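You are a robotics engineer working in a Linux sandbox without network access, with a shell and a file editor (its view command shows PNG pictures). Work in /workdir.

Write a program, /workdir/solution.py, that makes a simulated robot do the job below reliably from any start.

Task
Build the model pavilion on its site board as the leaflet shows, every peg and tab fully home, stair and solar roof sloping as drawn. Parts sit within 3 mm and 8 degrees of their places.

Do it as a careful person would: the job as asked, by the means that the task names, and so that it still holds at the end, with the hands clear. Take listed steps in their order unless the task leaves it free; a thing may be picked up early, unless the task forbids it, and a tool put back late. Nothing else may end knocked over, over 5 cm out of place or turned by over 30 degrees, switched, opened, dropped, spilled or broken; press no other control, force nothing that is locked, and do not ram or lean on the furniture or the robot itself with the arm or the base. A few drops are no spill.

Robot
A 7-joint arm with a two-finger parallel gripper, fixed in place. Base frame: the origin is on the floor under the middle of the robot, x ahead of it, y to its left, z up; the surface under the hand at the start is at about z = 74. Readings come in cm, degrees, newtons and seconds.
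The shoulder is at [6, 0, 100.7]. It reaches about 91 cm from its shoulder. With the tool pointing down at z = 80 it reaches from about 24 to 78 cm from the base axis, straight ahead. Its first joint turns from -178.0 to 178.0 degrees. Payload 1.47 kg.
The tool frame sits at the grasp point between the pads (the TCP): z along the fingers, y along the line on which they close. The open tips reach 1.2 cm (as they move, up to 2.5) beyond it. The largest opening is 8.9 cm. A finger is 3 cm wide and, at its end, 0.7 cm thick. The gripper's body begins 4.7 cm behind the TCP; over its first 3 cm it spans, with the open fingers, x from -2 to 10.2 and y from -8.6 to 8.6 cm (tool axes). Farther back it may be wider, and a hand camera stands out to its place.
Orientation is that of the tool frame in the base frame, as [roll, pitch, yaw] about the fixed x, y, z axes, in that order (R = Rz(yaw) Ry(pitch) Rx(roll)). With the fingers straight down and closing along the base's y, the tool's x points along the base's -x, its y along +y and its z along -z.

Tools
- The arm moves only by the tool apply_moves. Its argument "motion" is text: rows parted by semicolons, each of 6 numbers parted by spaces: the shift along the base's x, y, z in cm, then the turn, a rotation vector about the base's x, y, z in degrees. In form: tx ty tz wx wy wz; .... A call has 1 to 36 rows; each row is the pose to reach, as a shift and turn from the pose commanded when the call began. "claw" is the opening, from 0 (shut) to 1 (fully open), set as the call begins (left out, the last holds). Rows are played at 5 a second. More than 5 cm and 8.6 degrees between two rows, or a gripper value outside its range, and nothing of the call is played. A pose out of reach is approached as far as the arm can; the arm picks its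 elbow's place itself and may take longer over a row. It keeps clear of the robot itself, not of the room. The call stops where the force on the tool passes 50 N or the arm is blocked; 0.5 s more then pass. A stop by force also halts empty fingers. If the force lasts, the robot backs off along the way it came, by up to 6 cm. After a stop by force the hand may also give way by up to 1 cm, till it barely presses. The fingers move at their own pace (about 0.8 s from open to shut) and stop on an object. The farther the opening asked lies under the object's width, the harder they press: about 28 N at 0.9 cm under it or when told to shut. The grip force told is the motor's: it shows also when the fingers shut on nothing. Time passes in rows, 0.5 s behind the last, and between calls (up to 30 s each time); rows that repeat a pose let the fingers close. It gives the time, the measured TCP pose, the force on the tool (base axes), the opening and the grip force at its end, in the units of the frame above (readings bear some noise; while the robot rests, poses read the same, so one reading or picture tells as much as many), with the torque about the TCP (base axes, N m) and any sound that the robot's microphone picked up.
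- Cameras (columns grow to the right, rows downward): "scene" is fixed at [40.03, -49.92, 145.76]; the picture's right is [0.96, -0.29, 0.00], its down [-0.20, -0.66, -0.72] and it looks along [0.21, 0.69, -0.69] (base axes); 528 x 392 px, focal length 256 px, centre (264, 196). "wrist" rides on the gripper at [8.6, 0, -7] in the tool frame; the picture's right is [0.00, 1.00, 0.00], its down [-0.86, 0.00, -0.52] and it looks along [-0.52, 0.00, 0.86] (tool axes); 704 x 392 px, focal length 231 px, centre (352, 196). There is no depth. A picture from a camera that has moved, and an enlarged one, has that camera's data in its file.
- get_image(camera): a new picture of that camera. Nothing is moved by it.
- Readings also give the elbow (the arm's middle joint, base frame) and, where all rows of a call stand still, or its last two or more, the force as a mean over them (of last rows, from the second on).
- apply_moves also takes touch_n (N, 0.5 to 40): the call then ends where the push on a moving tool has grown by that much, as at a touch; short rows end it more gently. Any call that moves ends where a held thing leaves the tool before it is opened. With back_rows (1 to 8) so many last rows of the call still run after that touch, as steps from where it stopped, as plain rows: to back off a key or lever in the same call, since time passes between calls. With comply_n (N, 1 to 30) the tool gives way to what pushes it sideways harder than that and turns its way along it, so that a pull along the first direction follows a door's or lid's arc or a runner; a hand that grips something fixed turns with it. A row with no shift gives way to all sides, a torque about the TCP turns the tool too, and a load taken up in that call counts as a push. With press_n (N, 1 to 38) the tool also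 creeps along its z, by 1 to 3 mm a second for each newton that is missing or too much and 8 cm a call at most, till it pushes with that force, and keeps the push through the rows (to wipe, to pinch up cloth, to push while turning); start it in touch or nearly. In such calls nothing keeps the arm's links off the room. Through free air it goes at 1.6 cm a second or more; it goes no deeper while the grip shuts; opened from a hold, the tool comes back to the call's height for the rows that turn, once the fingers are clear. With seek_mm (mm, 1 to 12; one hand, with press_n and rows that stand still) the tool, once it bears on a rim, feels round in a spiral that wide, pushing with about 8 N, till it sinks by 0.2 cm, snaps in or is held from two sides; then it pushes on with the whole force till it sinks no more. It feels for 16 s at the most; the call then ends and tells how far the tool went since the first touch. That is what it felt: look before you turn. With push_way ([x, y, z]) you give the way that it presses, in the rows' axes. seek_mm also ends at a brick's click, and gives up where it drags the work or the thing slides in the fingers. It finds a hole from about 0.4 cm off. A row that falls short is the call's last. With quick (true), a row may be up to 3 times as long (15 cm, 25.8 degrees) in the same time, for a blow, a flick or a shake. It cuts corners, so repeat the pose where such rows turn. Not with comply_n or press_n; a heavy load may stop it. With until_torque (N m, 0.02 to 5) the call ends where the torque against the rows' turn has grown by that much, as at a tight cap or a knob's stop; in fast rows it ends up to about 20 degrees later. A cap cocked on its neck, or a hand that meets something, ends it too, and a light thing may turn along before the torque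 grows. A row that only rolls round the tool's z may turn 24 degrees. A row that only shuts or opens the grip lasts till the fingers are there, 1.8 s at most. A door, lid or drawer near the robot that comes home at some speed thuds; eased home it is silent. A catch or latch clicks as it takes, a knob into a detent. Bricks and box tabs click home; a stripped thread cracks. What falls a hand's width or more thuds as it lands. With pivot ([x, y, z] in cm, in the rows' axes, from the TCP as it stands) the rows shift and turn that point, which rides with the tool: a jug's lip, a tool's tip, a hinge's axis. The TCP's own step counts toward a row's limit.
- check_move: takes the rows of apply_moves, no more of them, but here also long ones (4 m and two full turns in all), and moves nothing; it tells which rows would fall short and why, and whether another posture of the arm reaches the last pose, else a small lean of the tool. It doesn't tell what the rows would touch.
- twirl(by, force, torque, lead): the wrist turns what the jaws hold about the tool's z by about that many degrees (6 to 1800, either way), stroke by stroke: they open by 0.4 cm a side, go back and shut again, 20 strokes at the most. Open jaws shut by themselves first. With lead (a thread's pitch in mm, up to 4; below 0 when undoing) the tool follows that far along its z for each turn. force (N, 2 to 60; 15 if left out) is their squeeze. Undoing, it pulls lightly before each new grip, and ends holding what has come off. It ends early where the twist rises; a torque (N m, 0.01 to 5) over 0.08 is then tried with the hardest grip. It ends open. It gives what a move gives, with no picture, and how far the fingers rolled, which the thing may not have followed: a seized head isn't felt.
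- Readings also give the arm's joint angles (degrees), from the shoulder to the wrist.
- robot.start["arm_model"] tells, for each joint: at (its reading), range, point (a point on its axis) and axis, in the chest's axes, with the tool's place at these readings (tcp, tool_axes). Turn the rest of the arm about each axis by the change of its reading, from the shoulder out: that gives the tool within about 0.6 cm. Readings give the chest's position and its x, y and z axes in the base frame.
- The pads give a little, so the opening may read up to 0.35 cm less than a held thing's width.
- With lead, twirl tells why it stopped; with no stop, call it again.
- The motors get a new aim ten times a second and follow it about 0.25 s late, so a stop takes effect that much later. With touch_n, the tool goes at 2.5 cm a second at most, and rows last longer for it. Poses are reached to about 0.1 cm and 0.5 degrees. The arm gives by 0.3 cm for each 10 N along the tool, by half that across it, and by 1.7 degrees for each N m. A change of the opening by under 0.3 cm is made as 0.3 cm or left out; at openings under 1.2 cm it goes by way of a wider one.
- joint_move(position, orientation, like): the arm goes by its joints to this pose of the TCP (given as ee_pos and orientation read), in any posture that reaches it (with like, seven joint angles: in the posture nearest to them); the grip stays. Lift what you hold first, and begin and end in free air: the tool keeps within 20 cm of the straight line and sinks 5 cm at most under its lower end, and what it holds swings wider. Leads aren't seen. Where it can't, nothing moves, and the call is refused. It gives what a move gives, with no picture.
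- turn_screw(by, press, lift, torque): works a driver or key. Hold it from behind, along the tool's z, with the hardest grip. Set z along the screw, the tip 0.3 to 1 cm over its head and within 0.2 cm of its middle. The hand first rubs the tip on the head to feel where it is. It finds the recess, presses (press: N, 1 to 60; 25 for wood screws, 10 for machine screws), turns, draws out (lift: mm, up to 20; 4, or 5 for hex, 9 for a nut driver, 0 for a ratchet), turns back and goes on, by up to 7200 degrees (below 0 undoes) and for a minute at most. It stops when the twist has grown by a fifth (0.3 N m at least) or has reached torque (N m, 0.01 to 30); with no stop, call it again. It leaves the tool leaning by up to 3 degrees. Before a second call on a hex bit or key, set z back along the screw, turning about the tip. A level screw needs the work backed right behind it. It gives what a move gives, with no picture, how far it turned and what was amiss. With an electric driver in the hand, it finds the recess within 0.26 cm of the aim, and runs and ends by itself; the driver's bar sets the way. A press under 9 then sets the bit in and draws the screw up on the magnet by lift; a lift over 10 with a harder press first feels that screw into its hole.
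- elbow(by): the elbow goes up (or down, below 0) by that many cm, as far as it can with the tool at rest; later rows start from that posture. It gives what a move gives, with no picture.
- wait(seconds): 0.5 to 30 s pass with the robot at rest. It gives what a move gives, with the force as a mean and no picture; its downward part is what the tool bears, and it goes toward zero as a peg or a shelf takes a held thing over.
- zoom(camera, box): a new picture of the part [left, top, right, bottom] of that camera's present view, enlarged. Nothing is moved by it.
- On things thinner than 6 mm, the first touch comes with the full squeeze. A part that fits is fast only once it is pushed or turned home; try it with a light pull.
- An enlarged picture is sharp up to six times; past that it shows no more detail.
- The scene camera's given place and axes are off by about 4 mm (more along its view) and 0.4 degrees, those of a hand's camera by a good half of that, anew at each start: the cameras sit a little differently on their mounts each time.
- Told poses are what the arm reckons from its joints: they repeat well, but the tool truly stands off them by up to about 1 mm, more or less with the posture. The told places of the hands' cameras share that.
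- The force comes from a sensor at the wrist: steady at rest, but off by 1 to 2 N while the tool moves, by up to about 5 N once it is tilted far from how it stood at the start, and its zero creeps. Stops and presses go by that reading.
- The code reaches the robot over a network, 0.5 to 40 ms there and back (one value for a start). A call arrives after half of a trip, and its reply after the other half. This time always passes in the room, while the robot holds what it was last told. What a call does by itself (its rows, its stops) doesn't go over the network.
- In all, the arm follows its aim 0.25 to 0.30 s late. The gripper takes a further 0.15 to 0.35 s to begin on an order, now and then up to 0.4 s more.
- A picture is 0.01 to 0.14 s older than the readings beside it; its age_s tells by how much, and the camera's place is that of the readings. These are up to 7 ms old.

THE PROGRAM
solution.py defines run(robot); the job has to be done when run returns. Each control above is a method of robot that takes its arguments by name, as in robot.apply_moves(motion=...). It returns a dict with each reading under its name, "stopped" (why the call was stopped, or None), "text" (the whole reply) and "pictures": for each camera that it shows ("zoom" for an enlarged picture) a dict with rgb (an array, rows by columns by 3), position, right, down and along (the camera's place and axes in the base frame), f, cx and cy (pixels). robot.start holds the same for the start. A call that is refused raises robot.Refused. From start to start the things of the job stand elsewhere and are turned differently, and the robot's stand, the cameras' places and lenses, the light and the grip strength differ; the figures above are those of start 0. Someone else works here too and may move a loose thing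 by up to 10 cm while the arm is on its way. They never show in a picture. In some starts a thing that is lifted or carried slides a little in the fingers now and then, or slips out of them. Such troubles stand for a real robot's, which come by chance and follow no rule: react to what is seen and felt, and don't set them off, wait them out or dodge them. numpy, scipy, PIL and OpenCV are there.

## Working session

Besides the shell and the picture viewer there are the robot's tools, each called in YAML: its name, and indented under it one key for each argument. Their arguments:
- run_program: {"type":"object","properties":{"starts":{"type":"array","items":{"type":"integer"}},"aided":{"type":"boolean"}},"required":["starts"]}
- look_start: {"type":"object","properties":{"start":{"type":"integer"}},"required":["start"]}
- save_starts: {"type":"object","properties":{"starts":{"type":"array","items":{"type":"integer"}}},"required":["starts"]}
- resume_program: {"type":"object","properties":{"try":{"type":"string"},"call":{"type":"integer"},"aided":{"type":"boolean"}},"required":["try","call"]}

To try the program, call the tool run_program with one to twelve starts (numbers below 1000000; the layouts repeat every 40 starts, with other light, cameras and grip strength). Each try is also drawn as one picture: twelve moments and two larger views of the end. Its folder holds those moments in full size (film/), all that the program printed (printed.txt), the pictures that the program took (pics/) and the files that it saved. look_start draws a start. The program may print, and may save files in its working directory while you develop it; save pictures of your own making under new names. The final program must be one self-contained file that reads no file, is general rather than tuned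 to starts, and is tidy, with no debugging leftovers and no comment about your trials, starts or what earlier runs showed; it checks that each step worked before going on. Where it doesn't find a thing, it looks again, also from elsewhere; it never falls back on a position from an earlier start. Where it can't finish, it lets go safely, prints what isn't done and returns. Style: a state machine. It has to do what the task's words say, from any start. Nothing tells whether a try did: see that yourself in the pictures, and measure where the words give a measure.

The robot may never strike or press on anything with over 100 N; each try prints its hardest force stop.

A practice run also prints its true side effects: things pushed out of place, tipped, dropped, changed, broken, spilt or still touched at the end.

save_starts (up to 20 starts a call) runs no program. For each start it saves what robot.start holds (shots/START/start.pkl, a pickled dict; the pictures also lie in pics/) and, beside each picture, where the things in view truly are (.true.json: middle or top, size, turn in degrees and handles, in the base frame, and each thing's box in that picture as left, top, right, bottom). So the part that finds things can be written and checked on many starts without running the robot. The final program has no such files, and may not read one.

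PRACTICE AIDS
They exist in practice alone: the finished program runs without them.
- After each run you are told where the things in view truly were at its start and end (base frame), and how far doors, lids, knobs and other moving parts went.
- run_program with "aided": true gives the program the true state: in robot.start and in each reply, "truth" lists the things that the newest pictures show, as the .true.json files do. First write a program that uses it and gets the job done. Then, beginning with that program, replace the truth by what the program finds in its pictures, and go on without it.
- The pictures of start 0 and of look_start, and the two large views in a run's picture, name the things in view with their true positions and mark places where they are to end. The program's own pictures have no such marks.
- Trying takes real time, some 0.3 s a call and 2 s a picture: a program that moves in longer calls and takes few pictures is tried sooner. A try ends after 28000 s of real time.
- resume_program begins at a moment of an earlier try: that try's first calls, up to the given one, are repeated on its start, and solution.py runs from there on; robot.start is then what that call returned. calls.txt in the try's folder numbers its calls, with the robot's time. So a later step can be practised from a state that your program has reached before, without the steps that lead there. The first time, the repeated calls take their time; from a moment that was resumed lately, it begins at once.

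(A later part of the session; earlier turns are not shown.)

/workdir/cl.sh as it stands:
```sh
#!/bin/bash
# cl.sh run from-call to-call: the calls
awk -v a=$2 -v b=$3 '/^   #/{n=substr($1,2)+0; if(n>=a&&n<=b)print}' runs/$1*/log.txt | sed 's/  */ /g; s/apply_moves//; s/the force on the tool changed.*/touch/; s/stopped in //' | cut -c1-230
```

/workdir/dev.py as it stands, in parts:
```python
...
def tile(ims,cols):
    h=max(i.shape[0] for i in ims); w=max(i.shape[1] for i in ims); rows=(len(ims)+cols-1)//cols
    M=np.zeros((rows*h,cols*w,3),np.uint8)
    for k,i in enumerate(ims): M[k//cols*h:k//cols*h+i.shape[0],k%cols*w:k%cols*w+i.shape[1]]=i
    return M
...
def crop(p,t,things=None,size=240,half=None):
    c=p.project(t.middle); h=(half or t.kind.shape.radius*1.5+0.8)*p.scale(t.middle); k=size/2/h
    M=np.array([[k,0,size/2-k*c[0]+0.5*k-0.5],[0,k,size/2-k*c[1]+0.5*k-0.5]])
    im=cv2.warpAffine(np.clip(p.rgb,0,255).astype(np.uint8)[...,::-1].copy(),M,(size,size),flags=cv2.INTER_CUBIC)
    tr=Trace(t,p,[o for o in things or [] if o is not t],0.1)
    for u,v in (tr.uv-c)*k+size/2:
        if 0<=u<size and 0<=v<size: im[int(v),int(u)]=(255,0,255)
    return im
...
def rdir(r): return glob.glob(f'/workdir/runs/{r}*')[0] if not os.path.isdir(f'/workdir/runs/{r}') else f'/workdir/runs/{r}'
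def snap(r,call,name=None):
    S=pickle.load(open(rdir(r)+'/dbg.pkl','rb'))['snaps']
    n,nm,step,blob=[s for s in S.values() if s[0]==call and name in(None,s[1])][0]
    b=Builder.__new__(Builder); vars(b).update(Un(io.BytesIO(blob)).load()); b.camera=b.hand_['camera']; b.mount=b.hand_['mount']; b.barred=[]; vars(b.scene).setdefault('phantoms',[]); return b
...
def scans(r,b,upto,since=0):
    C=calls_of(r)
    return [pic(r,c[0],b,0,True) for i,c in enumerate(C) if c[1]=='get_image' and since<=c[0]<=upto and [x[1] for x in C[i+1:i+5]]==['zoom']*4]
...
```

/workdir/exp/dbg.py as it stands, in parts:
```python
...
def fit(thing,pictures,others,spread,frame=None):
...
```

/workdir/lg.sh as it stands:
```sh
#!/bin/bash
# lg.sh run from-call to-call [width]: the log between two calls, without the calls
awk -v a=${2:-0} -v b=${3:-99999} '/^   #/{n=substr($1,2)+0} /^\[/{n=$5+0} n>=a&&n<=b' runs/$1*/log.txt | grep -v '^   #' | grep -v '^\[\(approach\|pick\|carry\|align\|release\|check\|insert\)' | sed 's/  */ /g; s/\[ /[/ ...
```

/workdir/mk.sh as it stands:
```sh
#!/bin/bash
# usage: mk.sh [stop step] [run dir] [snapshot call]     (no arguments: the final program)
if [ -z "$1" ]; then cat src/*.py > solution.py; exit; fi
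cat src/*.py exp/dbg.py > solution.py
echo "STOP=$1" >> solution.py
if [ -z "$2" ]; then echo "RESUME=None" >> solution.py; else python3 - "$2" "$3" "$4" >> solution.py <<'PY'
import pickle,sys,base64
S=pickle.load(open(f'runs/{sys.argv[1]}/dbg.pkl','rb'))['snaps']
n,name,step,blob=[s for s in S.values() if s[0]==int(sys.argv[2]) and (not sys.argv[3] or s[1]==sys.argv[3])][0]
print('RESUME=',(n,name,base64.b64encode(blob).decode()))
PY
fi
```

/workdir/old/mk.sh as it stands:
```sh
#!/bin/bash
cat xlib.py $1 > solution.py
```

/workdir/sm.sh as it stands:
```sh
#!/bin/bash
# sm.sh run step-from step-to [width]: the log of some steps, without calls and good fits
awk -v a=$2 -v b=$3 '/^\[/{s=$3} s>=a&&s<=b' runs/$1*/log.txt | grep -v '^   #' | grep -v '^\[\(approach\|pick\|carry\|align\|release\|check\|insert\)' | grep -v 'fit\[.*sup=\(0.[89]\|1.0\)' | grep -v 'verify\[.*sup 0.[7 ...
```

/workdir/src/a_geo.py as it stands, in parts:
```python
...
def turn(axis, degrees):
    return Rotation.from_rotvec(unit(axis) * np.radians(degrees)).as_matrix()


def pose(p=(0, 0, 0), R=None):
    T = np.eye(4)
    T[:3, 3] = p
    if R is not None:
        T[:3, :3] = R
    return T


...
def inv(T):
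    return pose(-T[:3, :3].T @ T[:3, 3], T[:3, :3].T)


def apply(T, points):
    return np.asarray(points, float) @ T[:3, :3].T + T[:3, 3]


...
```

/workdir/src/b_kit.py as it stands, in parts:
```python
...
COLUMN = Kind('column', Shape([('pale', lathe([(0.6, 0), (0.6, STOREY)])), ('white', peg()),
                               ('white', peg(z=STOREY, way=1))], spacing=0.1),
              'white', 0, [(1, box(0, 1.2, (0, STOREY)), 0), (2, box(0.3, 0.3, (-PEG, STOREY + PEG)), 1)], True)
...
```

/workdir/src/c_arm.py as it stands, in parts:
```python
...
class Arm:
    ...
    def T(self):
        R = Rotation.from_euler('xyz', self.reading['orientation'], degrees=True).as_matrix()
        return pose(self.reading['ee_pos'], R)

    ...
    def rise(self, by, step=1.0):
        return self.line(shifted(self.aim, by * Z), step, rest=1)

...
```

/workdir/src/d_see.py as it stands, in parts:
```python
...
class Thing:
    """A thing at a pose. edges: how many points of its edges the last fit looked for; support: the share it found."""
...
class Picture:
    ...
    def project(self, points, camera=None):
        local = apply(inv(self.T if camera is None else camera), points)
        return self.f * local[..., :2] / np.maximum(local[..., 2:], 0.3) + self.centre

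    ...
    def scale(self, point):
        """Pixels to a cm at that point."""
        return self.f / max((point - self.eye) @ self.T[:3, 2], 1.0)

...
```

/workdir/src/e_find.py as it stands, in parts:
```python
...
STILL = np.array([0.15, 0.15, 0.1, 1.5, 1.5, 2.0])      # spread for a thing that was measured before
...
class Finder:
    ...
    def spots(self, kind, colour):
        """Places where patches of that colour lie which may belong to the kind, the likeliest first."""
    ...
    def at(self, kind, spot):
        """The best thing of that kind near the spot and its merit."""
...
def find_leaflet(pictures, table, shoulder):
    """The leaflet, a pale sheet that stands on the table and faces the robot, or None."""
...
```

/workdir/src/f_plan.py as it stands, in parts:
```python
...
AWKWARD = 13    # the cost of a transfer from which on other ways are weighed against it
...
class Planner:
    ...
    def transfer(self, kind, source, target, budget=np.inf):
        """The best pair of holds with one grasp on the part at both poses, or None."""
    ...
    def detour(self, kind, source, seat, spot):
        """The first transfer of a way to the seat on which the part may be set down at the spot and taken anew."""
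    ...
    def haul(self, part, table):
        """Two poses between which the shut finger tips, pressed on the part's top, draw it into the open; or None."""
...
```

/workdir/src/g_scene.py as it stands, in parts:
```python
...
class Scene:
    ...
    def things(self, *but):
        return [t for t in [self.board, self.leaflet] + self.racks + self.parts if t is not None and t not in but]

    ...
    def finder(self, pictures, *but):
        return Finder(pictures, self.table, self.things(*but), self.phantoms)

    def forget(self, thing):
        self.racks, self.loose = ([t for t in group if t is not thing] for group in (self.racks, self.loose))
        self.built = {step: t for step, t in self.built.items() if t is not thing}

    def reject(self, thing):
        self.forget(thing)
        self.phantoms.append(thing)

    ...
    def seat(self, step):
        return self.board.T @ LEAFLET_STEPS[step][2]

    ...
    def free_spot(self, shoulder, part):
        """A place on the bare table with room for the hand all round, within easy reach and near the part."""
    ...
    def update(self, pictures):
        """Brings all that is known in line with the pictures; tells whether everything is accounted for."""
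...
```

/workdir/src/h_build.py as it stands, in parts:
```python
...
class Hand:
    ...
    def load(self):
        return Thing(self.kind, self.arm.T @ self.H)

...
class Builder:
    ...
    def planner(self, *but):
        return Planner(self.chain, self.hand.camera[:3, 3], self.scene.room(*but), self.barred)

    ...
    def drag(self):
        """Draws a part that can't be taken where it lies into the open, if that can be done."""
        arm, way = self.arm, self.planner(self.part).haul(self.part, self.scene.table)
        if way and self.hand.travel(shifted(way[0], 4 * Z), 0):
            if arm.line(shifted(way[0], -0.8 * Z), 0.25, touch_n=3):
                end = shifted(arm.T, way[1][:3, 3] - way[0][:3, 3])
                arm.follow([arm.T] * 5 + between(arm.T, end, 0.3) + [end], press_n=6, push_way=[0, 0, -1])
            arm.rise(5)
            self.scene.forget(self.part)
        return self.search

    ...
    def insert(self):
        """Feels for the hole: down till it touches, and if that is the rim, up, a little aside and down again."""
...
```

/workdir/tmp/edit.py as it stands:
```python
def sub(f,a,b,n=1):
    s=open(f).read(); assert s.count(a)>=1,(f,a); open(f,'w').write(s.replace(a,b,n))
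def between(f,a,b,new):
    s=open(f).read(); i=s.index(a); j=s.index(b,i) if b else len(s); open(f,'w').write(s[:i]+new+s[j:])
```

```bash
cd /workdir && python3 - <<'E'
import sys; sys.path.insert(0,'tmp')
from edit import *
sub('src/h_build.py',"""            arm.rise(5)
            self.scene.forget(self.part)
""","""            arm.rise(5)
        self.scene.reject(self.part)
""")
E
cat > tmp/x2.py <<'E'
from dev import *
r='026_start10'
S=pickle.load(open(rdir(r)+'/dbg.pkl','rb'))['snaps']; c=[s[0] for s in S.values() if s[1]=='take_stock'][0]
b=snap(r,c,'take_stock'); L=find_leaflet(scans(r,b,c)[1:],b.scene.table,b.chain.shoulder)
b=snap(r,225,'search'); sc=b.scene; sc.leaflet=L; ims=[]
A=scans(r,b,305,225); print(len(A))
for P in (A[:3],A[3:]):
    f=sc.finder(P); t0=time.time()
    for spot in f.spots(COLUMN,'white')[:6]:
        t,m=f.at(COLUMN,spot); print(spot,t and (t.middle,round(t.support,2)),round(m,2),'%.0f'%(time.time()-t0))
        if t: ims+=[crop(p,t,sc.things(),200,6) for p in sorted(P,key=lambda p:np.linalg.norm(p.eye-t.middle))[:3]]
cv2.imwrite('tmp/a.png',tile(ims,6))
E
python3 tmp/x2.py; grep -i 'column' runs/026_start10/printed.txt | head -3 | cut -c1-200
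```

```text
11
[ 69.042 -19.33   74.632] (array([ 69.171, -19.373,  74.651]), 0.92) 1.37 1
[ 58.888 -40.56   75.229] (array([ 59.333, -38.163,  76.356]), 0.43) -0.14 2
[ 47.165 -47.5    74.632] (array([ 47.349, -46.339,  76.755]), 0.23) -1.66 3
[25.541  9.983 74.632] (array([24.311, 12.844, 77.769]), 0.49) 0.56 6
[ 51.501 -44.252  75.229] (array([ 52.716, -47.006,  77.306]), 0.31) -1.03 9
[53.734 -0.972 74.632] None 0.0 9
[ 59.946 -40.302  75.229] None 0.0 3
[ 69.132 -19.413  74.632] (array([ 69.167, -19.382,  74.729]), 0.73) 1.09 8
[43.095 -6.938 76.4  ] (array([ 47.666, -10.374,  76.223]), 0.45) -0.09 13
[ 32.586 -26.476  74.632] None 0.0 13
[ 34.855 -23.129  74.632] None 0.0 14
[ 39.564 -14.959  76.4  ] (array([ 39.971, -14.624,  76.078]), 0.4) -0.5 18
Not done, as there is no way to take the column: column, upper floor, yellow end wall, yellow end wall, window screen, window screen, roof, dome, solar roof, lantern, stair, pointed tree, round tree, 
```

```bash
cd /workdir && cat >> tmp/x2.py <<'E'
E
cat > tmp/x3.py <<'E'
from dev import *
r='026_start10'
S=pickle.load(open(rdir(r)+'/dbg.pkl','rb'))['snaps']; c=[s[0] for s in S.values() if s[1]=='take_stock'][0]
b=snap(r,c,'take_stock'); L=find_leaflet(scans(r,b,c)[1:],b.scene.table,b.chain.shoulder)
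b=snap(r,225,'search'); sc=b.scene; sc.leaflet=L
P=scans(r,b,246,225); print(sc.update(P)); part=sc.loose[-1]; print(part.middle,apply(inv(L.T),part.middle),L.T[:3,:3].T@part.T[:3,2])
class H: camera=b.camera
b.hand=H; t0=time.time(); h=b.planner(part).transfer(COLUMN,part.T,sc.seat(4),AWKWARD); print(h,time.time()-t0)
h=b.planner(part).detour(COLUMN,part.T,sc.seat(4),sc.free_spot(b.chain.shoulder,part)); print(h,time.time()-t0)
print(b.planner(part).haul(part,sc.table))
E
python3 tmp/x3.py
```

```text
True
[ 69.171 -19.373  74.651] [-0.717 -0.901  0.621] [-1.     0.005 -0.008]
None 4.091668128967285
(Hold(grasp=Grasp(G=array([[-0.866, -0.   ,  0.5  , -1.885],
       [-0.5  , -0.   , -0.866,  1.265],
       [ 0.   , -1.   ,  0.   ,  2.2  ],
       [ 0.   ,  0.   ,  0.   ,  1.   ]]), width=np.float64(5.5), cost=np.float64(4.087143240929607)), T=array([[  0.865,   0.5  ,  -0.052,  69.286],
       [ -0.049,  -0.019,  -0.999, -17.176],
       [ -0.5  ,   0.866,   0.008,  74.634],
       [  0.   ,   0.   ,   0.   ,   1.   ]]), play=1.3, cost=np.float64(4.999827998859345)), Hold(grasp=Grasp(G=array([[-0.866, -0.   ,  0.5  , -1.885],
       [-0.5  , -0.   , -0.866,  1.265],
       [ 0.   , -1.   ,  0.   ,  2.2  ],
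       [ 0.   ,  0.   ,  0.   ,  1.   ]]), width=np.float64(5.5), cost=np.float64(4.087143240929607)), T=array([[-0.663, -0.383, -0.643, 55.675],
       [-0.557, -0.321,  0.766, 38.8  ],
       [-0.5  ,  0.866, -0.   , 74.632],
       [ 0.   ,  0.   ,  0.   ,  1.   ]]), play=1.3, cost=np.float64(1.21260335106399e-10))) 56.64505481719971
None
```

```bash
cd /workdir && ./mk.sh 20 && echo "DROPP=0.45; SEED=2" >> solution.py && python3 -c "import ast;ast.parse(open('solution.py').read())"
```

```text
(no output)
```

run_program:
  starts: [10,12,13,14]

```text
start 10: the program ran to its end; ended at 1122 s after 713 calls; force stops 0; side effects: none; picture: runs/027_start10/film.png
truly, at the start (base frame, cm): model site board middle [47.0, -15.0, 74.9], turned -90.0 degrees; grey lift core middle [62.3, -11.7, 76.5], turned 21.0 degrees; white column middle [36.7, 26.4, 77.2], turned -99.0 degrees; white column middle [35.9, 21.5, 77.2], turned -99.0 degrees; white column middle [35.1, 16.6, 77.2], turned -99.0 degrees; white column middle [34.3, 11.6, 77.2], turned -99.0 degrees; orange wall middle [42.0, 24.6, 76.9], turned -99.0 degrees; yellow end wall middle [41.8, -33.3, 77.2], turned -89.0 degrees; teal window screen middle [36.2, -37.0, 76.9], turned -89.0 degrees; round tree middle [32.4, -1.8, 76.8], turned -137.0 degrees; orange wall middle [40.8, 17.5, 76.9], turned -99.0 degrees; yellow end wall middle [41.9, -37.8, 77.2], turned -89.0 degrees; teal window screen middle [32.2, -37.1, 76.9], turned -89.0 degrees; round tree middle [29.7, -9.2, 76.8], turned 51.0 degrees; pointed tree middle [27.7, 15.7, 77.5], turned -171.0 degrees; red stair middle [54.8, -54.5, 76.8], turned 126.0 degrees
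truly, at the end (base frame, cm): model site board middle [47.0, -15.0, 74.9], turned -90.0 degrees; grey lift core middle [48.5, -12.5, 77.7], turned -90.0 degrees; white column middle [52.5, -6.1, 78.0], turned -135.0 degrees; white column middle [51.2, -16.7, 76.4], turned 2.0 degrees; white column middle [52.5, -18.9, 78.0], turned 149.0 degrees; white column middle [44.5, -6.1, 78.0], turned -176.0 degrees; orange wall middle [52.5, -14.3, 77.7], turned -90.0 degrees; yellow end wall middle [41.8, -33.3, 77.2], turned -89.0 degrees; teal window screen middle [36.2, -37.0, 76.9], turned -89.0 degrees; round tree middle [32.4, -1.8, 76.8], turned -137.0 degrees; orange wall middle [44.5, -10.7, 77.7], turned -90.0 degrees; yellow end wall middle [41.9, -37.8, 77.2], turned -89.0 degrees; teal window screen middle [32.2, -37.1, 76.9], turned -89.0 degrees; round tree middle [29.7, -9.2, 76.8], turned 51.0 degrees; pointed tree middle [27.7, 15.7, 77.5], turned -171.0 degrees; red stair middle [54.8, -54.5, 76.8], turned 126.0 degrees
Not done, as there is no way to take the column: column, upper floor, yellow end wall, yellow end wall, window screen, window screen, roof, dome, solar roof, lantern, stair, pointed tree, round tree, round tree
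built 6 real 1612 s 0:back 0:sear 0:reco 0:sear 2:hops5 4:reco 4:sear 5:reco 5:sear 6:lay_ 6:reco 6:sear 6:drag 6:sear 6:drag 6:sear 6:drag 6:sear 6:sear 6:drag 6:sear

start 12: the program ran to its end; ended at 2398 s after 1512 calls; force stops 0; side effects: none; picture: runs/027_start12/film.png
truly, at the start (base frame, cm): model site board middle [47.8, -3.5, 74.9], turned -83.0 degrees; grey lift core middle [52.9, 16.8, 76.5], turned -112.0 degrees; white column middle [33.2, 30.5, 77.2], turned -90.0 degrees; white column middle [33.2, 25.5, 77.2], turned -90.0 degrees; white column middle [33.2, 20.5, 77.2], turned -90.0 degrees; white column middle [33.2, 15.5, 77.2], turned -90.0 degrees; orange wall middle [38.7, 29.5, 76.9], turned -90.0 degrees; yellow end wall middle [39.1, -25.2, 77.2], turned -93.0 degrees; teal window screen middle [33.2, -28.4, 76.9], turned -93.0 degrees; round tree middle [30.5, 5.6, 76.8], turned 69.0 degrees; orange wall middle [38.7, 22.3, 76.9], turned -90.0 degrees; yellow end wall middle [38.9, -29.7, 77.2], turned -93.0 degrees; teal window screen middle [29.2, -28.2, 76.9], turned -93.0 degrees; round tree middle [54.8, 32.3, 76.8], turned 166.0 degrees; pointed tree middle [32.2, -10.5, 77.5], turned 168.0 degrees; red stair middle [48.2, -54.6, 76.8], turned 19.0 degrees
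truly, at the end (base frame, cm): model site board middle [47.8, -3.6, 74.9], turned -83.0 degrees; grey lift core middle [49.0, -0.9, 77.7], turned -83.0 degrees; white column middle [53.8, -6.7, 78.0], turned 144.0 degrees; white column middle [44.2, 5.0, 78.0], turned -178.0 degrees; white column middle [45.8, -7.7, 78.0], turned -126.0 degrees; orange wall middle [44.8, 0.4, 77.7], turned 97.0 degrees; yellow end wall middle [49.8, -7.3, 83.0], turned 97.0 degrees; teal window screen middle [53.0, -0.4, 82.7], turned -82.0 degrees; round tree middle [41.2, -6.9, 78.0], turned -89.0 degrees; yellow end wall middle [48.2, 5.4, 83.0], turned -83.0 degrees; teal window screen middle [45.1, -1.4, 82.7], turned -83.0 degrees; round tree middle [39.8, 4.0, 78.0], turned 57.0 degrees; pointed tree middle [43.7, -15.1, 78.7], turned 124.0 degrees; red stair middle [51.3, -9.6, 78.0], turned -83.0 degrees; solar roof middle [49.5, -4.4, 86.4], turned -83.0 degrees; white upper floor middle [49.0, -0.9, 82.7], turned -83.0 degrees
Traceback (most recent call last):
  File "solution.py", line 2279, in run
    if b.step>top: top,T1=b.step,time.time()
       ^^^^^^^^^^
TypeError: '>' not supported between instances of 'NoneType' and 'int'

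built 20 real 2878 s 1:reco 1:sear 2:lay_ 2:reco 2:sear 2:lay_ 3:reco 3:sear 4:reco 4:sear 3:set_ 3:lay_ 3:set_ 3:lay_ 3:set_ 3:lay_ 3:sear 4:sear 4:sear 6:sear 6:sear 6:reco 6:sear 6:hops4 7:back 7:sear 7:reco 7:sear 8:reco 8:sear 11:reco 11:sear 12:reco 12:sear 15:reco 15:sear 15:drag 15:sear 16:reco 16:sear 16:lay_ 16:hops5 17:reco 17:sear

start 13: the program ran to its end; ended at 1663 s after 1113 calls; force stops 0; side effects: none; picture: runs/027_start13/film.png
truly, at the start (base frame, cm): model site board middle [43.6, 26.5, 74.9], turned -45.0 degrees; grey lift core middle [25.1, 31.1, 75.3], turned 79.0 degrees; white column middle [8.1, 44.9, 77.2], turned -45.0 degrees; white column middle [11.7, 41.4, 77.2], turned -45.0 degrees; white column middle [15.2, 37.8, 77.2], turned -45.0 degrees; white column middle [18.7, 34.3, 77.2], turned -45.0 degrees; orange wall middle [12.7, 48.1, 76.9], turned -45.0 degrees; yellow end wall middle [54.7, 10.2, 77.2], turned -43.0 degrees; teal window screen middle [53.3, 3.7, 76.9], turned -43.0 degrees; round tree middle [8.7, 37.5, 76.8], turned -6.0 degrees; orange wall middle [17.8, 43.0, 76.9], turned -45.0 degrees; yellow end wall middle [57.9, 7.1, 77.2], turned -43.0 degrees; teal window screen middle [50.5, 0.8, 76.9], turned -43.0 degrees; round tree middle [38.6, 45.6, 76.8], turned 96.0 degrees; pointed tree middle [25.9, 47.9, 77.5], turned 129.0 degrees; red stair middle [36.0, 13.1, 76.8], turned -12.0 degrees
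truly, at the end (base frame, cm): model site board middle [43.6, 26.5, 74.9], turned -45.0 degrees; yellow end wall middle [47.5, 24.9, 83.0], turned 135.0 degrees; round tree middle [32.6, 27.6, 78.0], turned 85.0 degrees; yellow end wall middle [38.5, 34.0, 83.0], turned 135.0 degrees; round tree middle [40.4, 19.8, 78.0], turned -16.0 degrees; pointed tree middle [47.4, 14.8, 78.7], turned 37.0 degrees; solar roof middle [45.5, 27.0, 86.4], turned -45.0 degrees; gold lantern middle [41.6, 30.8, 90.1], turned 59.0 degrees; white upper floor middle [43.0, 29.4, 82.7], turned -45.0 degrees; grey roof middle [43.0, 29.4, 86.1], turned -45.0 degrees; blue dome middle [41.6, 30.8, 87.8], turned 28.0 degrees; model parts holder middle [58.1, 2.2, 74.5], turned -44.0 degrees; model parts holder middle [17.3, 43.5, 74.5], turned -45.0 degrees
Traceback (most recent call last):
  File "solution.py", line 2279, in run
    if b.step>top: top,T1=b.step,time.time()
       ^^^^^^^^^^
TypeError: '>' not supported between instances of 'NoneType' and 'int'

built 20 real 2161 s 3:reco 3:sear 5:reco 5:sear 5:sear 6:sear 6:sear 6:sear 8:reco 8:sear 9:lay_ 10:sear 11:reco 11:sear 15:reco 15:sear 15:lay_ 17:reco 17:sear 18:reco 18:sear 19:sear

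start 14: the program ran to its end; ended at 1619 s after 986 calls; force stops 0; side effects: none; picture: runs/027_start14/film.png
truly, at the start (base frame, cm): model site board middle [37.2, 33.4, 74.9], turned -45.0 degrees; grey lift core middle [44.2, 49.4, 76.5], turned 87.0 degrees; white column middle [1.1, 52.0, 77.2], turned -45.0 degrees; orange wall middle [5.7, 55.2, 76.9], turned -45.0 degrees; yellow end wall middle [48.2, 15.0, 77.2], turned -47.0 degrees; teal window screen middle [46.4, 8.6, 76.9], turned -47.0 degrees; round tree middle [-3.9, 62.1, 76.8], turned -153.0 degrees; orange wall middle [10.8, 50.1, 76.9], turned -45.0 degrees; yellow end wall middle [51.2, 11.7, 77.2], turned -47.0 degrees; teal window screen middle [43.4, 5.9, 76.9], turned -47.0 degrees; round tree middle [26.4, 52.1, 76.8], turned 141.0 degrees; pointed tree middle [14.4, 38.6, 77.5], turned 111.0 degrees; red stair middle [51.2, 39.4, 76.8], turned -50.0 degrees; solar roof middle [33.1, 16.9, 75.1], turned 110.0 degrees; gold lantern middle [71.5, 6.8, 75.2], turned -105.0 degrees; white upper floor middle [18.4, 68.9, 76.5], turned 97.0 degrees
truly, at the end (base frame, cm): model site board middle [37.2, 33.4, 74.9], turned -45.0 degrees; white column middle [29.2, 37.9, 78.0], turned -146.0 degrees; white column middle [34.9, 43.6, 78.0], turned -75.0 degrees; white column middle [38.3, 28.9, 78.0], turned -124.0 degrees; white column middle [43.9, 34.5, 78.0], turned -150.0 degrees; orange wall middle [40.6, 37.8, 77.7], turned -45.0 degrees; yellow end wall middle [32.1, 40.8, 83.0], turned 135.0 degrees; teal window screen middle [33.8, 33.4, 82.7], turned -45.0 degrees; round tree middle [26.3, 34.4, 78.0], turned -125.0 degrees; orange wall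 middle [32.4, 34.7, 77.7], turned 135.0 degrees; yellow end wall middle [41.1, 31.7, 83.0], turned -45.0 degrees; teal window screen middle [39.4, 39.1, 82.7], turned 135.0 degrees; round tree middle [34.0, 26.6, 78.0], turned 162.0 degrees; pointed tree middle [41.1, 21.7, 78.7], turned 16.0 degrees; red stair middle [43.7, 30.7, 78.0], turned -44.0 degrees; solar roof middle [39.0, 33.8, 86.4], turned -45.0 degrees
Traceback (most recent call last):
  File "solution.py", line 2279, in run
    if b.step>top: top,T1=b.step,time.time()
       ^^^^^^^^^^
TypeError: '>' not supported between instances of 'NoneType' and 'int'

built 20 real 1982 s 0:reco 0:sear 0:lay_ 1:reco 1:sear 2:reco 2:sear 2:hops3 3:reco 3:sear 4:reco 4:sear 5:lay_ 6:lay_ 6:reco 6:sear 6:back 6:sear 10:reco 10:sear 11:lay_ 11:drag 11:sear 11:lay_ 19:reco 19:sear
```

```bash
cd /workdir && sed -i 's/if b.step>top: top,T1/if (b.step or 0)>top: top,T1/' exp/dbg.py && ./sm.sh 027_start10 6 6 190 | head -50
```

```text
[lay_down] step 6 call 447 t=666 real=900
[choose] step 6 call 453 t=672 real=905
 grasp column G [-2.43 0. 4.63] z [0.71 0. -0.71] w 1.2 costs 2.39 3.09 2.23 play 1.3 1.3 lean 45>45 seat
 !! made drop [52.51, -12.5, 88.41]
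[recover] step 6 call 470 t=698 real=936
[search] step 6 call 472 t=711 real=937
 find column: 1.20 [51.21 -16.74 76.46] yaw 92 tilt 90 sup 0.83 10.0s
[choose] step 6 call 493 t=726 real=971
[drag] step 6 call 493 t=726 real=984
[search] step 6 call 493 t=726 real=985
 fit[at] #514 column: d=[0. -0.01 0.02] r=[-0.39 -0.33 -0.11] sup=0.51 n=193 at [24.6 11.02 74.88] tilt 1.2
 fit[confirm] #514 column: d=[-0. 0. 0.02] r=[-0.26 -0.18 -0.01] sup=0.50 n=193 at [24.59 11.03 74.88] tilt 1.4
 find column: 1.16 [51.22 -16.75 76.44] yaw 92 tilt 90 sup 0.81 19.2s
[choose] step 6 call 514 t=770 real=1038
[drag] step 6 call 514 t=770 real=1057
[search] step 6 call 514 t=770 real=1057
 fit[at] #535 column: d=[-0. 0. -0.] r=[0.02 -0.32 -0.02] sup=0.77 n=470 at [51.3 -18.95 76.44] tilt 90.2
 fit[confirm] #535 column: d=[0. 0. -0.] r=[0.01 -0.02 -0.01] sup=0.77 n=470 at [51.3 -18.95 76.44] tilt 90.2
 fit[at] #535 column: d=[0.17 0.29 -0.34] r=[0.44 -1.7 -0.46] sup=0.50 n=127 at [64.36 19.85 75.06] tilt 8.7
 fit[confirm] #535 column: d=[0.02 0.04 -0.03] r=[-0.12 -0.12 -0.04] sup=0.50 n=127 at [64.38 19.89 75.03] tilt 8.6
 fit[at] #535 column: d=[-0. 0. -0.] r=[0.02 -0.27 -0.02] sup=0.77 n=471 at [51.3 -18.95 76.44] tilt 90.2
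 fit[confirm] #535 column: d=[-0. 0. -0.] r=[0.02 -0.02 -0.02] sup=0.77 n=470 at [51.3 -18.95 76.44] tilt 90.2
 find column: 0.55 [64.3 19.57 77.2] yaw -0 tilt 9 sup 0.50 44.3s
 !! refused joint_move it found no way there; nothing moved
 !! refused joint_move it found no way there; nothing moved
 fit[at] #578 column: d=[0. 0. -0.] r=[0.01 -0.06 0.03] sup=0.76 n=929 at [51.3 -18.93 76.54] tilt 90.5
 fit[confirm] #578 column: d=[-0. 0. 0.] r=[-0.01 -0.01 -0.01] sup=0.76 n=927 at [51.3 -18.93 76.54] tilt 90.5
 fit[at] #578 column: d=[-0. 0. 0.] r=[0.04 -2.62 0.04] sup=0.75 n=929 at [51.3 -18.93 76.53] tilt 90.5
 fit[confirm] #578 column: d=[0. 0. -0.] r=[0. -0.13 -0.01] sup=0.76 n=930 at [51.3 -18.93 76.53] tilt 90.5
 fit[at] #578 column: d=[-0.03 0.05 -0.25] r=[-0.08 0.82 -4.17] sup=0.57 n=301 at [45.5 -10.62 75.72] tilt 89.6
 fit[confirm] #578 column: d=[-0.01 0.02 -0.05] r=[-0. -0.5 -0.46] sup=0.58 n=324 at [45.48 -10.6 75.67] tilt 89.1
 fit[at] #578 column: d=[0. 0. -0.] r=[-0.05 2.37 -0.04] sup=0.75 n=930 at [51.3 -18.93 76.53] tilt 90.5
 fit[confirm] #578 column: d=[0. 0. -0.] r=[-0. 0.12 -0.02] sup=0.75 n=930 at [51.3 -18.93 76.54] tilt 90.5
 fit[at] #578 column: d=[0. -0. -0.] r=[-0.06 2.33 -0.03] sup=0.75 n=929 at [51.3 -18.93 76.53] tilt 90.5
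 fit[confirm] #578 column: d=[0. -0. -0.] r=[0.01 0.12 -0.01] sup=0.75 n=930 at [51.3 -18.93 76.54] tilt 90.5
 find column: 0.77 [47.68 -10.65 75.7] yaw -1 tilt 89 sup 0.58 37.7s
 fit[at] #592 column: d=[-0.07 0.53 -0.37] r=[1.06 1.91 4.62] sup=0.51 n=121 at [59.05 -42.12 75.25] tilt 100.8
 fit[confirm] #592 column: d=[-0.01 0.02 -0.02] r=[0.16 0.19 0.17] sup=0.48 n=116 at [59.04 -42.1 75.22] tilt 100.5
 find column: 1.15 [51.14 -16.91 76.6] yaw 92 tilt 90 sup 0.82 6.9s
[choose] step 6 call 592 t=902 real=1268
[drag] step 6 call 592 t=902 real=1279
[search] step 6 call 592 t=902 real=1280
 fit[at] #613 column: d=[0. 0. -0.] r=[0.04 -1.68 -0.02] sup=0.78 n=471 at [51.28 -18.94 76.44] tilt 89.9
 fit[confirm] #613 column: d=[0. -0. -0.] r=[0.02 -0.14 -0.02] sup=0.78 n=473 at [51.28 -18.94 76.44] tilt 89.9
 fit[at] #613 column: d=[-0. -0.01 0.02] r=[0.14 0.27 -0.08] sup=0.51 n=194 at [24.62 10.93 74.94] tilt 0.6
 fit[confirm] #613 column: d=[-0.01 0.01 0.01] r=[0.06 0.2 -0.] sup=0.52 n=194 at [24.61 10.95 74.93] tilt 0.5
 fit[at] #613 column: d=[0.07 0.15 -0.06] r=[0.68 -0.9 0.4] sup=0.69 n=88 at [64.47 20.17 74.82] tilt 3.5
 fit[confirm] #613 column: d=[0.01 0.01 -0.01] r=[-0.02 -0.06 0.02] sup=0.71 n=87 at [64.48 20.18 74.81] tilt 3.5
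 find column: 1.38 [64.42 20.06 77.01] yaw 1 tilt 3 sup 0.71 19.5s
[choose] step 6 call 613 t=943 real=1336
```

```bash
cd /workdir && ./sm.sh 027_start10 0 0 170 | grep -v 'find \|fit\[at' | head -30; ./sm.sh 027_start12 3 4 170 | head -70
```

```text
[survey] step 0 call 0 t=0 real=0
 !! refused joint_move it found no way there; nothing moved
 !! refused joint_move it found no way there; nothing moved
 fit[survey] #50 site board: d=[-0.08 -0.01 0.17] r=[0.11 0.1 -0.05] sup=0.58 n=5430 at [48.16 -12.65 75.65] tilt 0.1
[calibrate] step 0 call 50 t=27 real=38
 mount [-0.19 0.02 -0.41] [0.08 -0.03 0.16] board [48.49 -12.52 75.84] -90.03422953469381
[take_stock] step 0 call 85 t=54 real=67
[choose] step 0 call 85 t=54 real=209
 grasp lift core G [0. 0. 4.3] z [0. 0. -1.] w 2.6 costs 0.51 0.12 0.01 play 1.3 1.3 lean 0>0 seat
[back_off] step 0 call 94 t=99 real=231
[choose] step 0 call 95 t=101 real=232
 grasp lift core G [0. 0. 4.3] z [0. 0. -1.] w 2.6 costs 0.51 0.04 0.19 play 1.3 1.3 lean 0>0 seat
 fit[confirm] #99 lift core: d=[-0.33 -0.07 0.12] r=[0.5 -0.85 0.79] sup=0.09 n=589 at [61.95 -11.78 74.73] tilt 1.1
[search] step 0 call 99 t=106 real=237
 fit[confirm] #120 lift core: d=[-0. 0. -0.] r=[-0.03 -0. 0.01] sup=0.73 n=1128 at [67.56 -4.34 75.31] tilt 90.3
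[choose] step 0 call 120 t=121 real=264
 grasp lift core G [2.05 0. 4.3] z [-0.71 0. -0.71] w 2.6 costs 0.86 4.63 2.29 play 1.3 1.3 lean 45>45 seat
 !! made drop [63.65, -6.24, 106.16]
[recover] step 0 call 136 t=155 real=290
[search] step 0 call 138 t=162 real=291
 fit[confirm] #159 lift core: d=[0. 0. 0.] r=[0. -0. -0.] sup=0.74 n=1126 at [67.79 3.23 75.3] tilt 90.1
[choose] step 0 call 159 t=176 real=327
 grasp lift core G [-2.05 0. 4.3] z [0.71 0. -0.71] w 2.6 costs 0.86 4.34 2.29 play 1.3 1.3 lean 45>45 seat
 == seated lift core [0.02 -0.07 0.01] [-0.01 -0.09 -0.19] in tool [0.04 -0.02 -0.06] calls 2 -> release
 fit[check] #186 lift core: d=[0.02 -0.03 0.] r=[0.22 0.01 -0.11] sup=0.77 n=628 at [48.48 -12.57 75.8] tilt 0.2
[choose] step 0 call 186 t=233 real=377
 grasp orange wall G [0. 0. 4.12] z [0. 0. -1.] w 4.8 costs 0.60 0.68 0.01 play 0.9 1.3 lean 0>0 seat
 !! made drop [49.25, 13.16, 85.64]
[recover] step 3 call 278 t=415 real=575
[search] step 3 call 280 t=424 real=576
 verify[review_built] #301 orange wall sup 0.65 off [0.01 0.74]
 fit[at] #301 column: d=[0. 0. 0.] r=[-0.01 0.01 -2.16] sup=0.57 n=390 at [49.22 13.2 74.72] tilt 0.6
 fit[confirm] #301 column: d=[-0. 0. 0.] r=[0. 0.03 -0.16] sup=0.58 n=390 at [49.21 13.2 74.71] tilt 0.6
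 fit[at] #301 column: d=[0.01 -0. -0.01] r=[0.05 -0.08 0.07] sup=0.58 n=139 at [46.7 -51.07 74.66] tilt 90.7
 fit[confirm] #301 column: d=[0. -0. 0.] r=[0.02 0. 0.03] sup=0.58 n=141 at [46.7 -51.07 74.66] tilt 90.7
 find column: 1.11 [46.11 -48.96 74.64] yaw 105 tilt 91 sup 0.58 20.6s
[choose] step 3 call 301 t=438 real=624
 grasp column G [0. 0. -0.02] z [-0. 0. 1.] w 1.2 costs 0.61 0.00 0.00 play 1.3 1.3 lean 0>0 seat
 fit[measure_load] #314 column: d=[-0.04 -0.06 0.02] r=[-0.26 0.48 -0.04] sup=0.75 n=242 at [52.13 6.02 81.63] tilt 179.4
 == seated column [0.03 0.01 0.03] [-0.03 -0.06 0.] in tool [0.03 -0. -0.03] calls 2 -> release
 fit[check] #320 column: d=[0.03 0.01 0.02] r=[0.14 -0.14 -0.02] sup=0.74 n=298 at [52.21 5.98 75.9] tilt 0.2
[choose] step 3 call 320 t=488 real=656
 grasp column G [0. 0. -0.02] z [-0. 0. 1.] w 1.2 costs 0.61 0.00 0.27 play 1.3 1.3 lean 0>0 seat
 !! made drop [52.2, -1.28, 87.63]
[recover] step 4 call 332 t=501 real=672
[search] step 4 call 334 t=511 real=673
 verify[review] #355 upper floor sup 0.88 off [0.3 0.25]
 verify[review] #355 round tree sup 0.91 off [0.27 0.2]
 !! gone[review_built] #355 column [52.19 5.98 78.08]
 fit[at] #355 column: d=[-0. 0. 0.] r=[0.01 0.03 0.47] sup=0.60 n=400 at [52.26 5.93 75.92] tilt 0.3
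 fit[confirm] #355 column: d=[-0. 0. 0.] r=[0.02 0.02 0.03] sup=0.61 n=400 at [52.26 5.93 75.92] tilt 0.3
 fit[at] #355 column: d=[0. 0. 0.] r=[-0.02 -0.01 3.47] sup=0.66 n=356 at [52.26 -1.22 76.5] tilt 0.3
 fit[confirm] #355 column: d=[0. 0. 0.] r=[0. 0. 0.1] sup=0.67 n=356 at [52.26 -1.22 76.5] tilt 0.3
 fit[at] #355 column: d=[-0. -0. 0.] r=[-0. 0.03 0.47] sup=0.60 n=400 at [52.26 5.93 75.92] tilt 0.3
 fit[confirm] #355 column: d=[-0. -0. 0.] r=[-0. 0.02 0.03] sup=0.61 n=400 at [52.26 5.93 75.92] tilt 0.3
 fit[at] #355 column: d=[0.01 -0.02 0.06] r=[0.15 -0.1 -0.38] sup=0.78 n=167 at [49.18 13.19 74.74] tilt 0.3
 fit[confirm] #355 column: d=[0. -0. 0.02] r=[0.13 -0.06 -0.03] sup=0.78 n=168 at [49.17 13.21 74.71] tilt 0.3
 find column: 1.50 [49.18 13.2 76.91] yaw -1 tilt 0 sup 0.78 37.8s
 fit[at] #355 column: d=[-0. 0. 0.] r=[0.01 0.03 0.47] sup=0.60 n=400 at [52.26 5.93 75.92] tilt 0.3
 fit[confirm] #355 column: d=[-0. 0. 0.] r=[0.02 0.02 0.03] sup=0.61 n=400 at [52.26 5.93 75.92] tilt 0.3
 fit[at] #355 column: d=[0. 0. 0.] r=[-0.02 -0.01 3.47] sup=0.66 n=356 at [52.26 -1.22 76.5] tilt 0.3
 fit[confirm] #355 column: d=[0. 0. 0.] r=[0. 0. 0.1] sup=0.67 n=356 at [52.26 -1.22 76.5] tilt 0.3
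 fit[at] #355 column: d=[-0. -0. 0.] r=[-0. 0.03 0.47] sup=0.60 n=400 at [52.26 5.93 75.92] tilt 0.3
 fit[confirm] #355 column: d=[-0. -0. 0.] r=[-0. 0.02 0.03] sup=0.61 n=400 at [52.26 5.93 75.92] tilt 0.3
 find column: 1.04 [52.24 -1.22 78.7] yaw 1 tilt 0 sup 0.67 44.6s
[choose] step 4 call 355 t=526 real=781
 grasp column G [-0. 0. -2.02] z [0. 0. 1.] w 1.2 costs 2.42 0.56 0.00 play 1.3 1.3 lean 0>0 seat
[set_aside] step 3 call 370 t=583 real=821
[lay_down] step 3 call 374 t=590 real=828
 fit[check] #380 column: d=[-0.02 -0. 0.01] r=[0.21 0.04 0.35] sup=0.67 n=294 at [37.82 47.26 79.] tilt 179.7
[choose] step 3 call 380 t=597 real=833
 grasp column G [-0. 0. -0.02] z [0. 0. 1.] w 1.2 costs 0.61 0.00 0.00 play 1.3 1.3 lean 0>0 seat
[set_aside] step 3 call 392 t=617 real=847
[lay_down] step 3 call 396 t=624 real=854
[choose] step 3 call 402 t=632 real=860
 grasp column G [0. 0. -0.02] z [-0. 0. 1.] w 1.2 costs 0.61 0.00 0.00 play 1.3 1.3 lean 0>0 seat
 fit[confirm] #406 column: d=[0.06 -0.04 -0.] r=[-0.49 -0.24 -0.02] sup=0.77 n=296 at [49.24 13.17 74.71] tilt 0.3
[set_aside] step 3 call 414 t=650 real=872
[lay_down] step 3 call 419 t=661 real=883
[choose] step 3 call 425 t=668 real=888
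 grasp column G [0. 0. -0.02] z [-0. 0. 1.] w 1.2 costs 0.61 0.00 0.00 play 1.3 1.3 lean 0>0 seat
 fit[confirm] #430 column: d=[0.02 -0. 0.03] r=[-0.01 -0.09 -0.24] sup=0.72 n=298 at [37.84 47.26 79.03] tilt 179.7
[search] step 3 call 430 t=680 real=895
 verify[review] #451 upper floor sup 0.91 off [0.31 0.29]
 find column: 1.40 [52.13 8.03 76.39] yaw 91 tilt 90 sup 0.86 4.5s
[choose] step 3 call 451 t=694 real=921
 grasp column G [-2.43 0. 4.63] z [0.71 0. -0.71] w 1.2 costs 2.39 3.39 2.25 play 1.3 1.3 lean 45>45 seat
 == seated column [0.06 -0. 0.05] [-0.01 0.26 -0.] in tool [0.01 -0. -0.08] calls 2 -> release
[choose] step 3 call 477 t=746 real=969
 grasp column G [0. 0. -0.02] z [-0. 0. 1.] w 1.2 costs 0.61 0.00 0.27 play 1.3 1.3 lean 0>0 seat
 fit[confirm] #481 column: d=[0.01 -0. 0.01] r=[0.02 0.39 -0.17] sup=0.72 n=296 at [50.11 49.13 79.08] tilt 179.8
[search] step 4 call 481 t=752 real=975
 fit[at] #502 column: d=[-0. 0. -0.] r=[-0.01 0. 3.29] sup=0.79 n=389 at [50.13 49.12 74.65] tilt 0.1
 fit[confirm] #502 column: d=[-0. -0. -0.] r=[-0.01 0.01 0.04] sup=0.79 n=388 at [50.13 49.12 74.65] tilt 0.1
 fit[at] #502 column: d=[-0. 0. -0.] r=[0.02 0.02 1.76] sup=0.71 n=454 at [37.84 47.28 74.59] tilt 0.2
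 fit[confirm] #502 column: d=[-0. 0. -0.] r=[0. 0.01 0.01] sup=0.71 n=454 at [37.84 47.27 74.59] tilt 0.2
 find column: 1.25 [28.86 -38.56 75.47] yaw 148 tilt 87 sup 0.90 10.2s
```

```bash
cd /workdir && cat > tmp/x4.py <<'E'
from dev import *
ims=[]
for r,c0,c1,p in (('027_start12',280,301,(49.22,13.2,76.9)),('027_start12',334,355,(52.26,5.93,78.1)),('027_start10',472,493,None)):
    b=snap(r,c0,'search'); P=scans(r,b,c1,c0); sc=b.scene
    t=Thing(COLUMN,pose(p)@pose(-COLUMN.shape.middle)) if p else Thing(COLUMN,pose((51.21,-16.74,76.46),turn(X,90))@pose(-COLUMN.shape.middle))
    O=[o for o in sc.things() if np.linalg.norm(o.middle-t.middle)>1]; t=fit(t,P,O,STILL); print(t.support)
    for q in P: ims.append(crop(q,t,O,300,4 if p else 9)); ims.append(crop(q,Thing(COLUMN,pose((0,0,200))),O,300,4)*0 if 0 else cv2.warpAffine(q.rgb[...,::-1].copy(),np.array([[k:=150/((4 if p else 9)*q.scale(t.middle)),0,150-k*q.project(t.middle)[0]],[0,k,150-k*q.project(t.middle)[1]]]),(300,300),flags=cv2.INTER_CUBIC))
cv2.imwrite('tmp/a.png',tile(ims,6))
E
python3 tmp/x4.py; ./cl.sh 027_start10 86 97 | cut -c1-190; ./lg.sh 027_start10 80 99 | grep core
```

```text
0.591661534744625
0.608720988568702
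0.8318242626714158
 #86  n=28 last=[15.61 3.20 -5.97 1.68 -6.94 -159.03] {'claw': 0.4391891891891892} -> p=[62.34, -11.64, 85.67] o=[-179.5, 0.0, -69.6] F=[-0.6, 0.3, 0.5] w=3.89 g=0.1 el=124.49 q=[-23, 27, 13
 #87  n=2 last=[-0.01 -0.01 -0.23 -0.02 0.04 0.00] {} -> p=[62.28, -11.67, 85.41] o=[-179.5, 0.0, -69.6] F=[-0.4, 0.0, -0.3] w=3.89 g=0.1 el=124.51 q=[-23, 27, 13, 101, -7, 52, 62] 
 #90  n=2 last=[-0.01 -0.01 -1.51 -0.18 0.18 0.14] {} -> p=[62.28, -11.68, 83.96] o=[180.0, -0.2, -69.7] F=[-0.4, 0.1, -0.1] w=3.89 g=0.1 el=124.0 q=[-23, 28, 13, 101, -8, 51, 63] 
 #91  n=11 last=[0.00 -0.00 -5.01 0.02 -0.01 0.05] {'touch_n': 4} -> p=[62.26, -11.69, 78.88] o=[-179.9, -0.3, -69.6] F=[0.0, -0.3, -0.4] w=3.89 g=0.1 el=122.42 q=[-22, 33, 11, 103, -9, 45, 
 #92  n=1 last=[0.00 -0.00 0.01 0.03 0.01 0.03] {} -> p=[62.26, -11.7, 78.87] o=[-179.9, -0.3, -69.6] F=[-0.1, 0.1, -0.2] w=3.89 g=0.0 el=122.42 q=[-22, 33, 11, 103, -9, 45, 64] 
 #93  n=1 last=[0.00 0.00 0.00 0.00 0.00 0.00] {'claw': 0.0} -> p=[62.26, -11.7, 78.87] o=[-179.9, -0.3, -69.6] F=[-0.4, -0.1, -0.4] w=0.0 g=23.1 el=122.42 q=[-22, 33, 11, 103, -9, 45, 64] 
 #94  n=1 last=[0.00 0.00 0.00 0.00 0.00 0.00] {'claw': 0.4391891891891892} -> p=[62.26, -11.7, 78.87] o=[-179.9, -0.3, -69.6] F=[-0.3, 0.0, -0.3] w=3.89 g=0.1 el=122.42 q=[-22, 33, 11, 103,
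 #95  n=8 last=[-0.01 -0.00 6.50 0.00 0.00 0.00] {} -> p=[62.21, -11.71, 85.46] o=[-179.9, -0.3, -69.6] F=[-0.4, -0.3, -0.2] w=3.89 g=0.0 el=124.49 q=[-22, 27, 12, 101, -7, 53, 62] 
 #96  n=17 last=[0.02 0.02 0.01 -0.17 0.26 90.09] {'claw': 0.4391891891891892} -> p=[62.25, -11.68, 85.47] o=[179.8, 0.0, 20.7] F=[-0.4, -0.1, -0.2] w=3.89 g=0.1 el=123.89 q=[-36, 30, 28, 10
 #97  n=2 last=[0.00 -0.00 -0.02 0.02 -0.01 -0.03] {} -> p=[62.25, -11.69, 85.47] o=[179.8, 0.0, 20.6] F=[-0.4, 0.1, 0.0] w=3.89 g=0.0 el=123.89 q=[-36, 30, 28, 100, -17, 54, -22] 
 !! gone[find_parts] #85 lift core [48.49 -12.52 77.75]
 fit[at] #85 lift core: d=[-0. 0. 0.] r=[0.01 0.01 -0.01] sup=0.83 n=3564 at [62.32 -11.69 74.62] tilt 0.3
 fit[confirm] #85 lift core: d=[-0. 0. -0.] r=[0.01 0.01 -0.01] sup=0.83 n=3564 at [62.32 -11.69 74.62] tilt 0.3
 find lift core: 1.60 [62.31 -11.69 76.53] yaw 20 tilt 0 sup 0.83 34.0s
 grasp lift core G [0. 0. 4.3] z [0. 0. -1.] w 2.6 costs 0.51 0.12 0.01 play 1.3 1.3 lean 0>0 seat
 fit[confirm] #89 lift core: d=[-0.05 -0.02 -0.01] r=[-0.16 0.15 0.13] sup=0.93 n=674 at [62.28 -11.71 74.6] tilt 0.2
 grasp lift core G [0. 0. 4.3] z [0. 0. -1.] w 2.6 costs 0.51 0.04 0.19 play 1.3 1.3 lean 0>0 seat
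 fit[confirm] #99 lift core: d=[-0.33 -0.07 0.12] r=[0.5 -0.85 0.79] sup=0.09 n=589 at [61.95 -11.78 74.73] tilt 1.1
```

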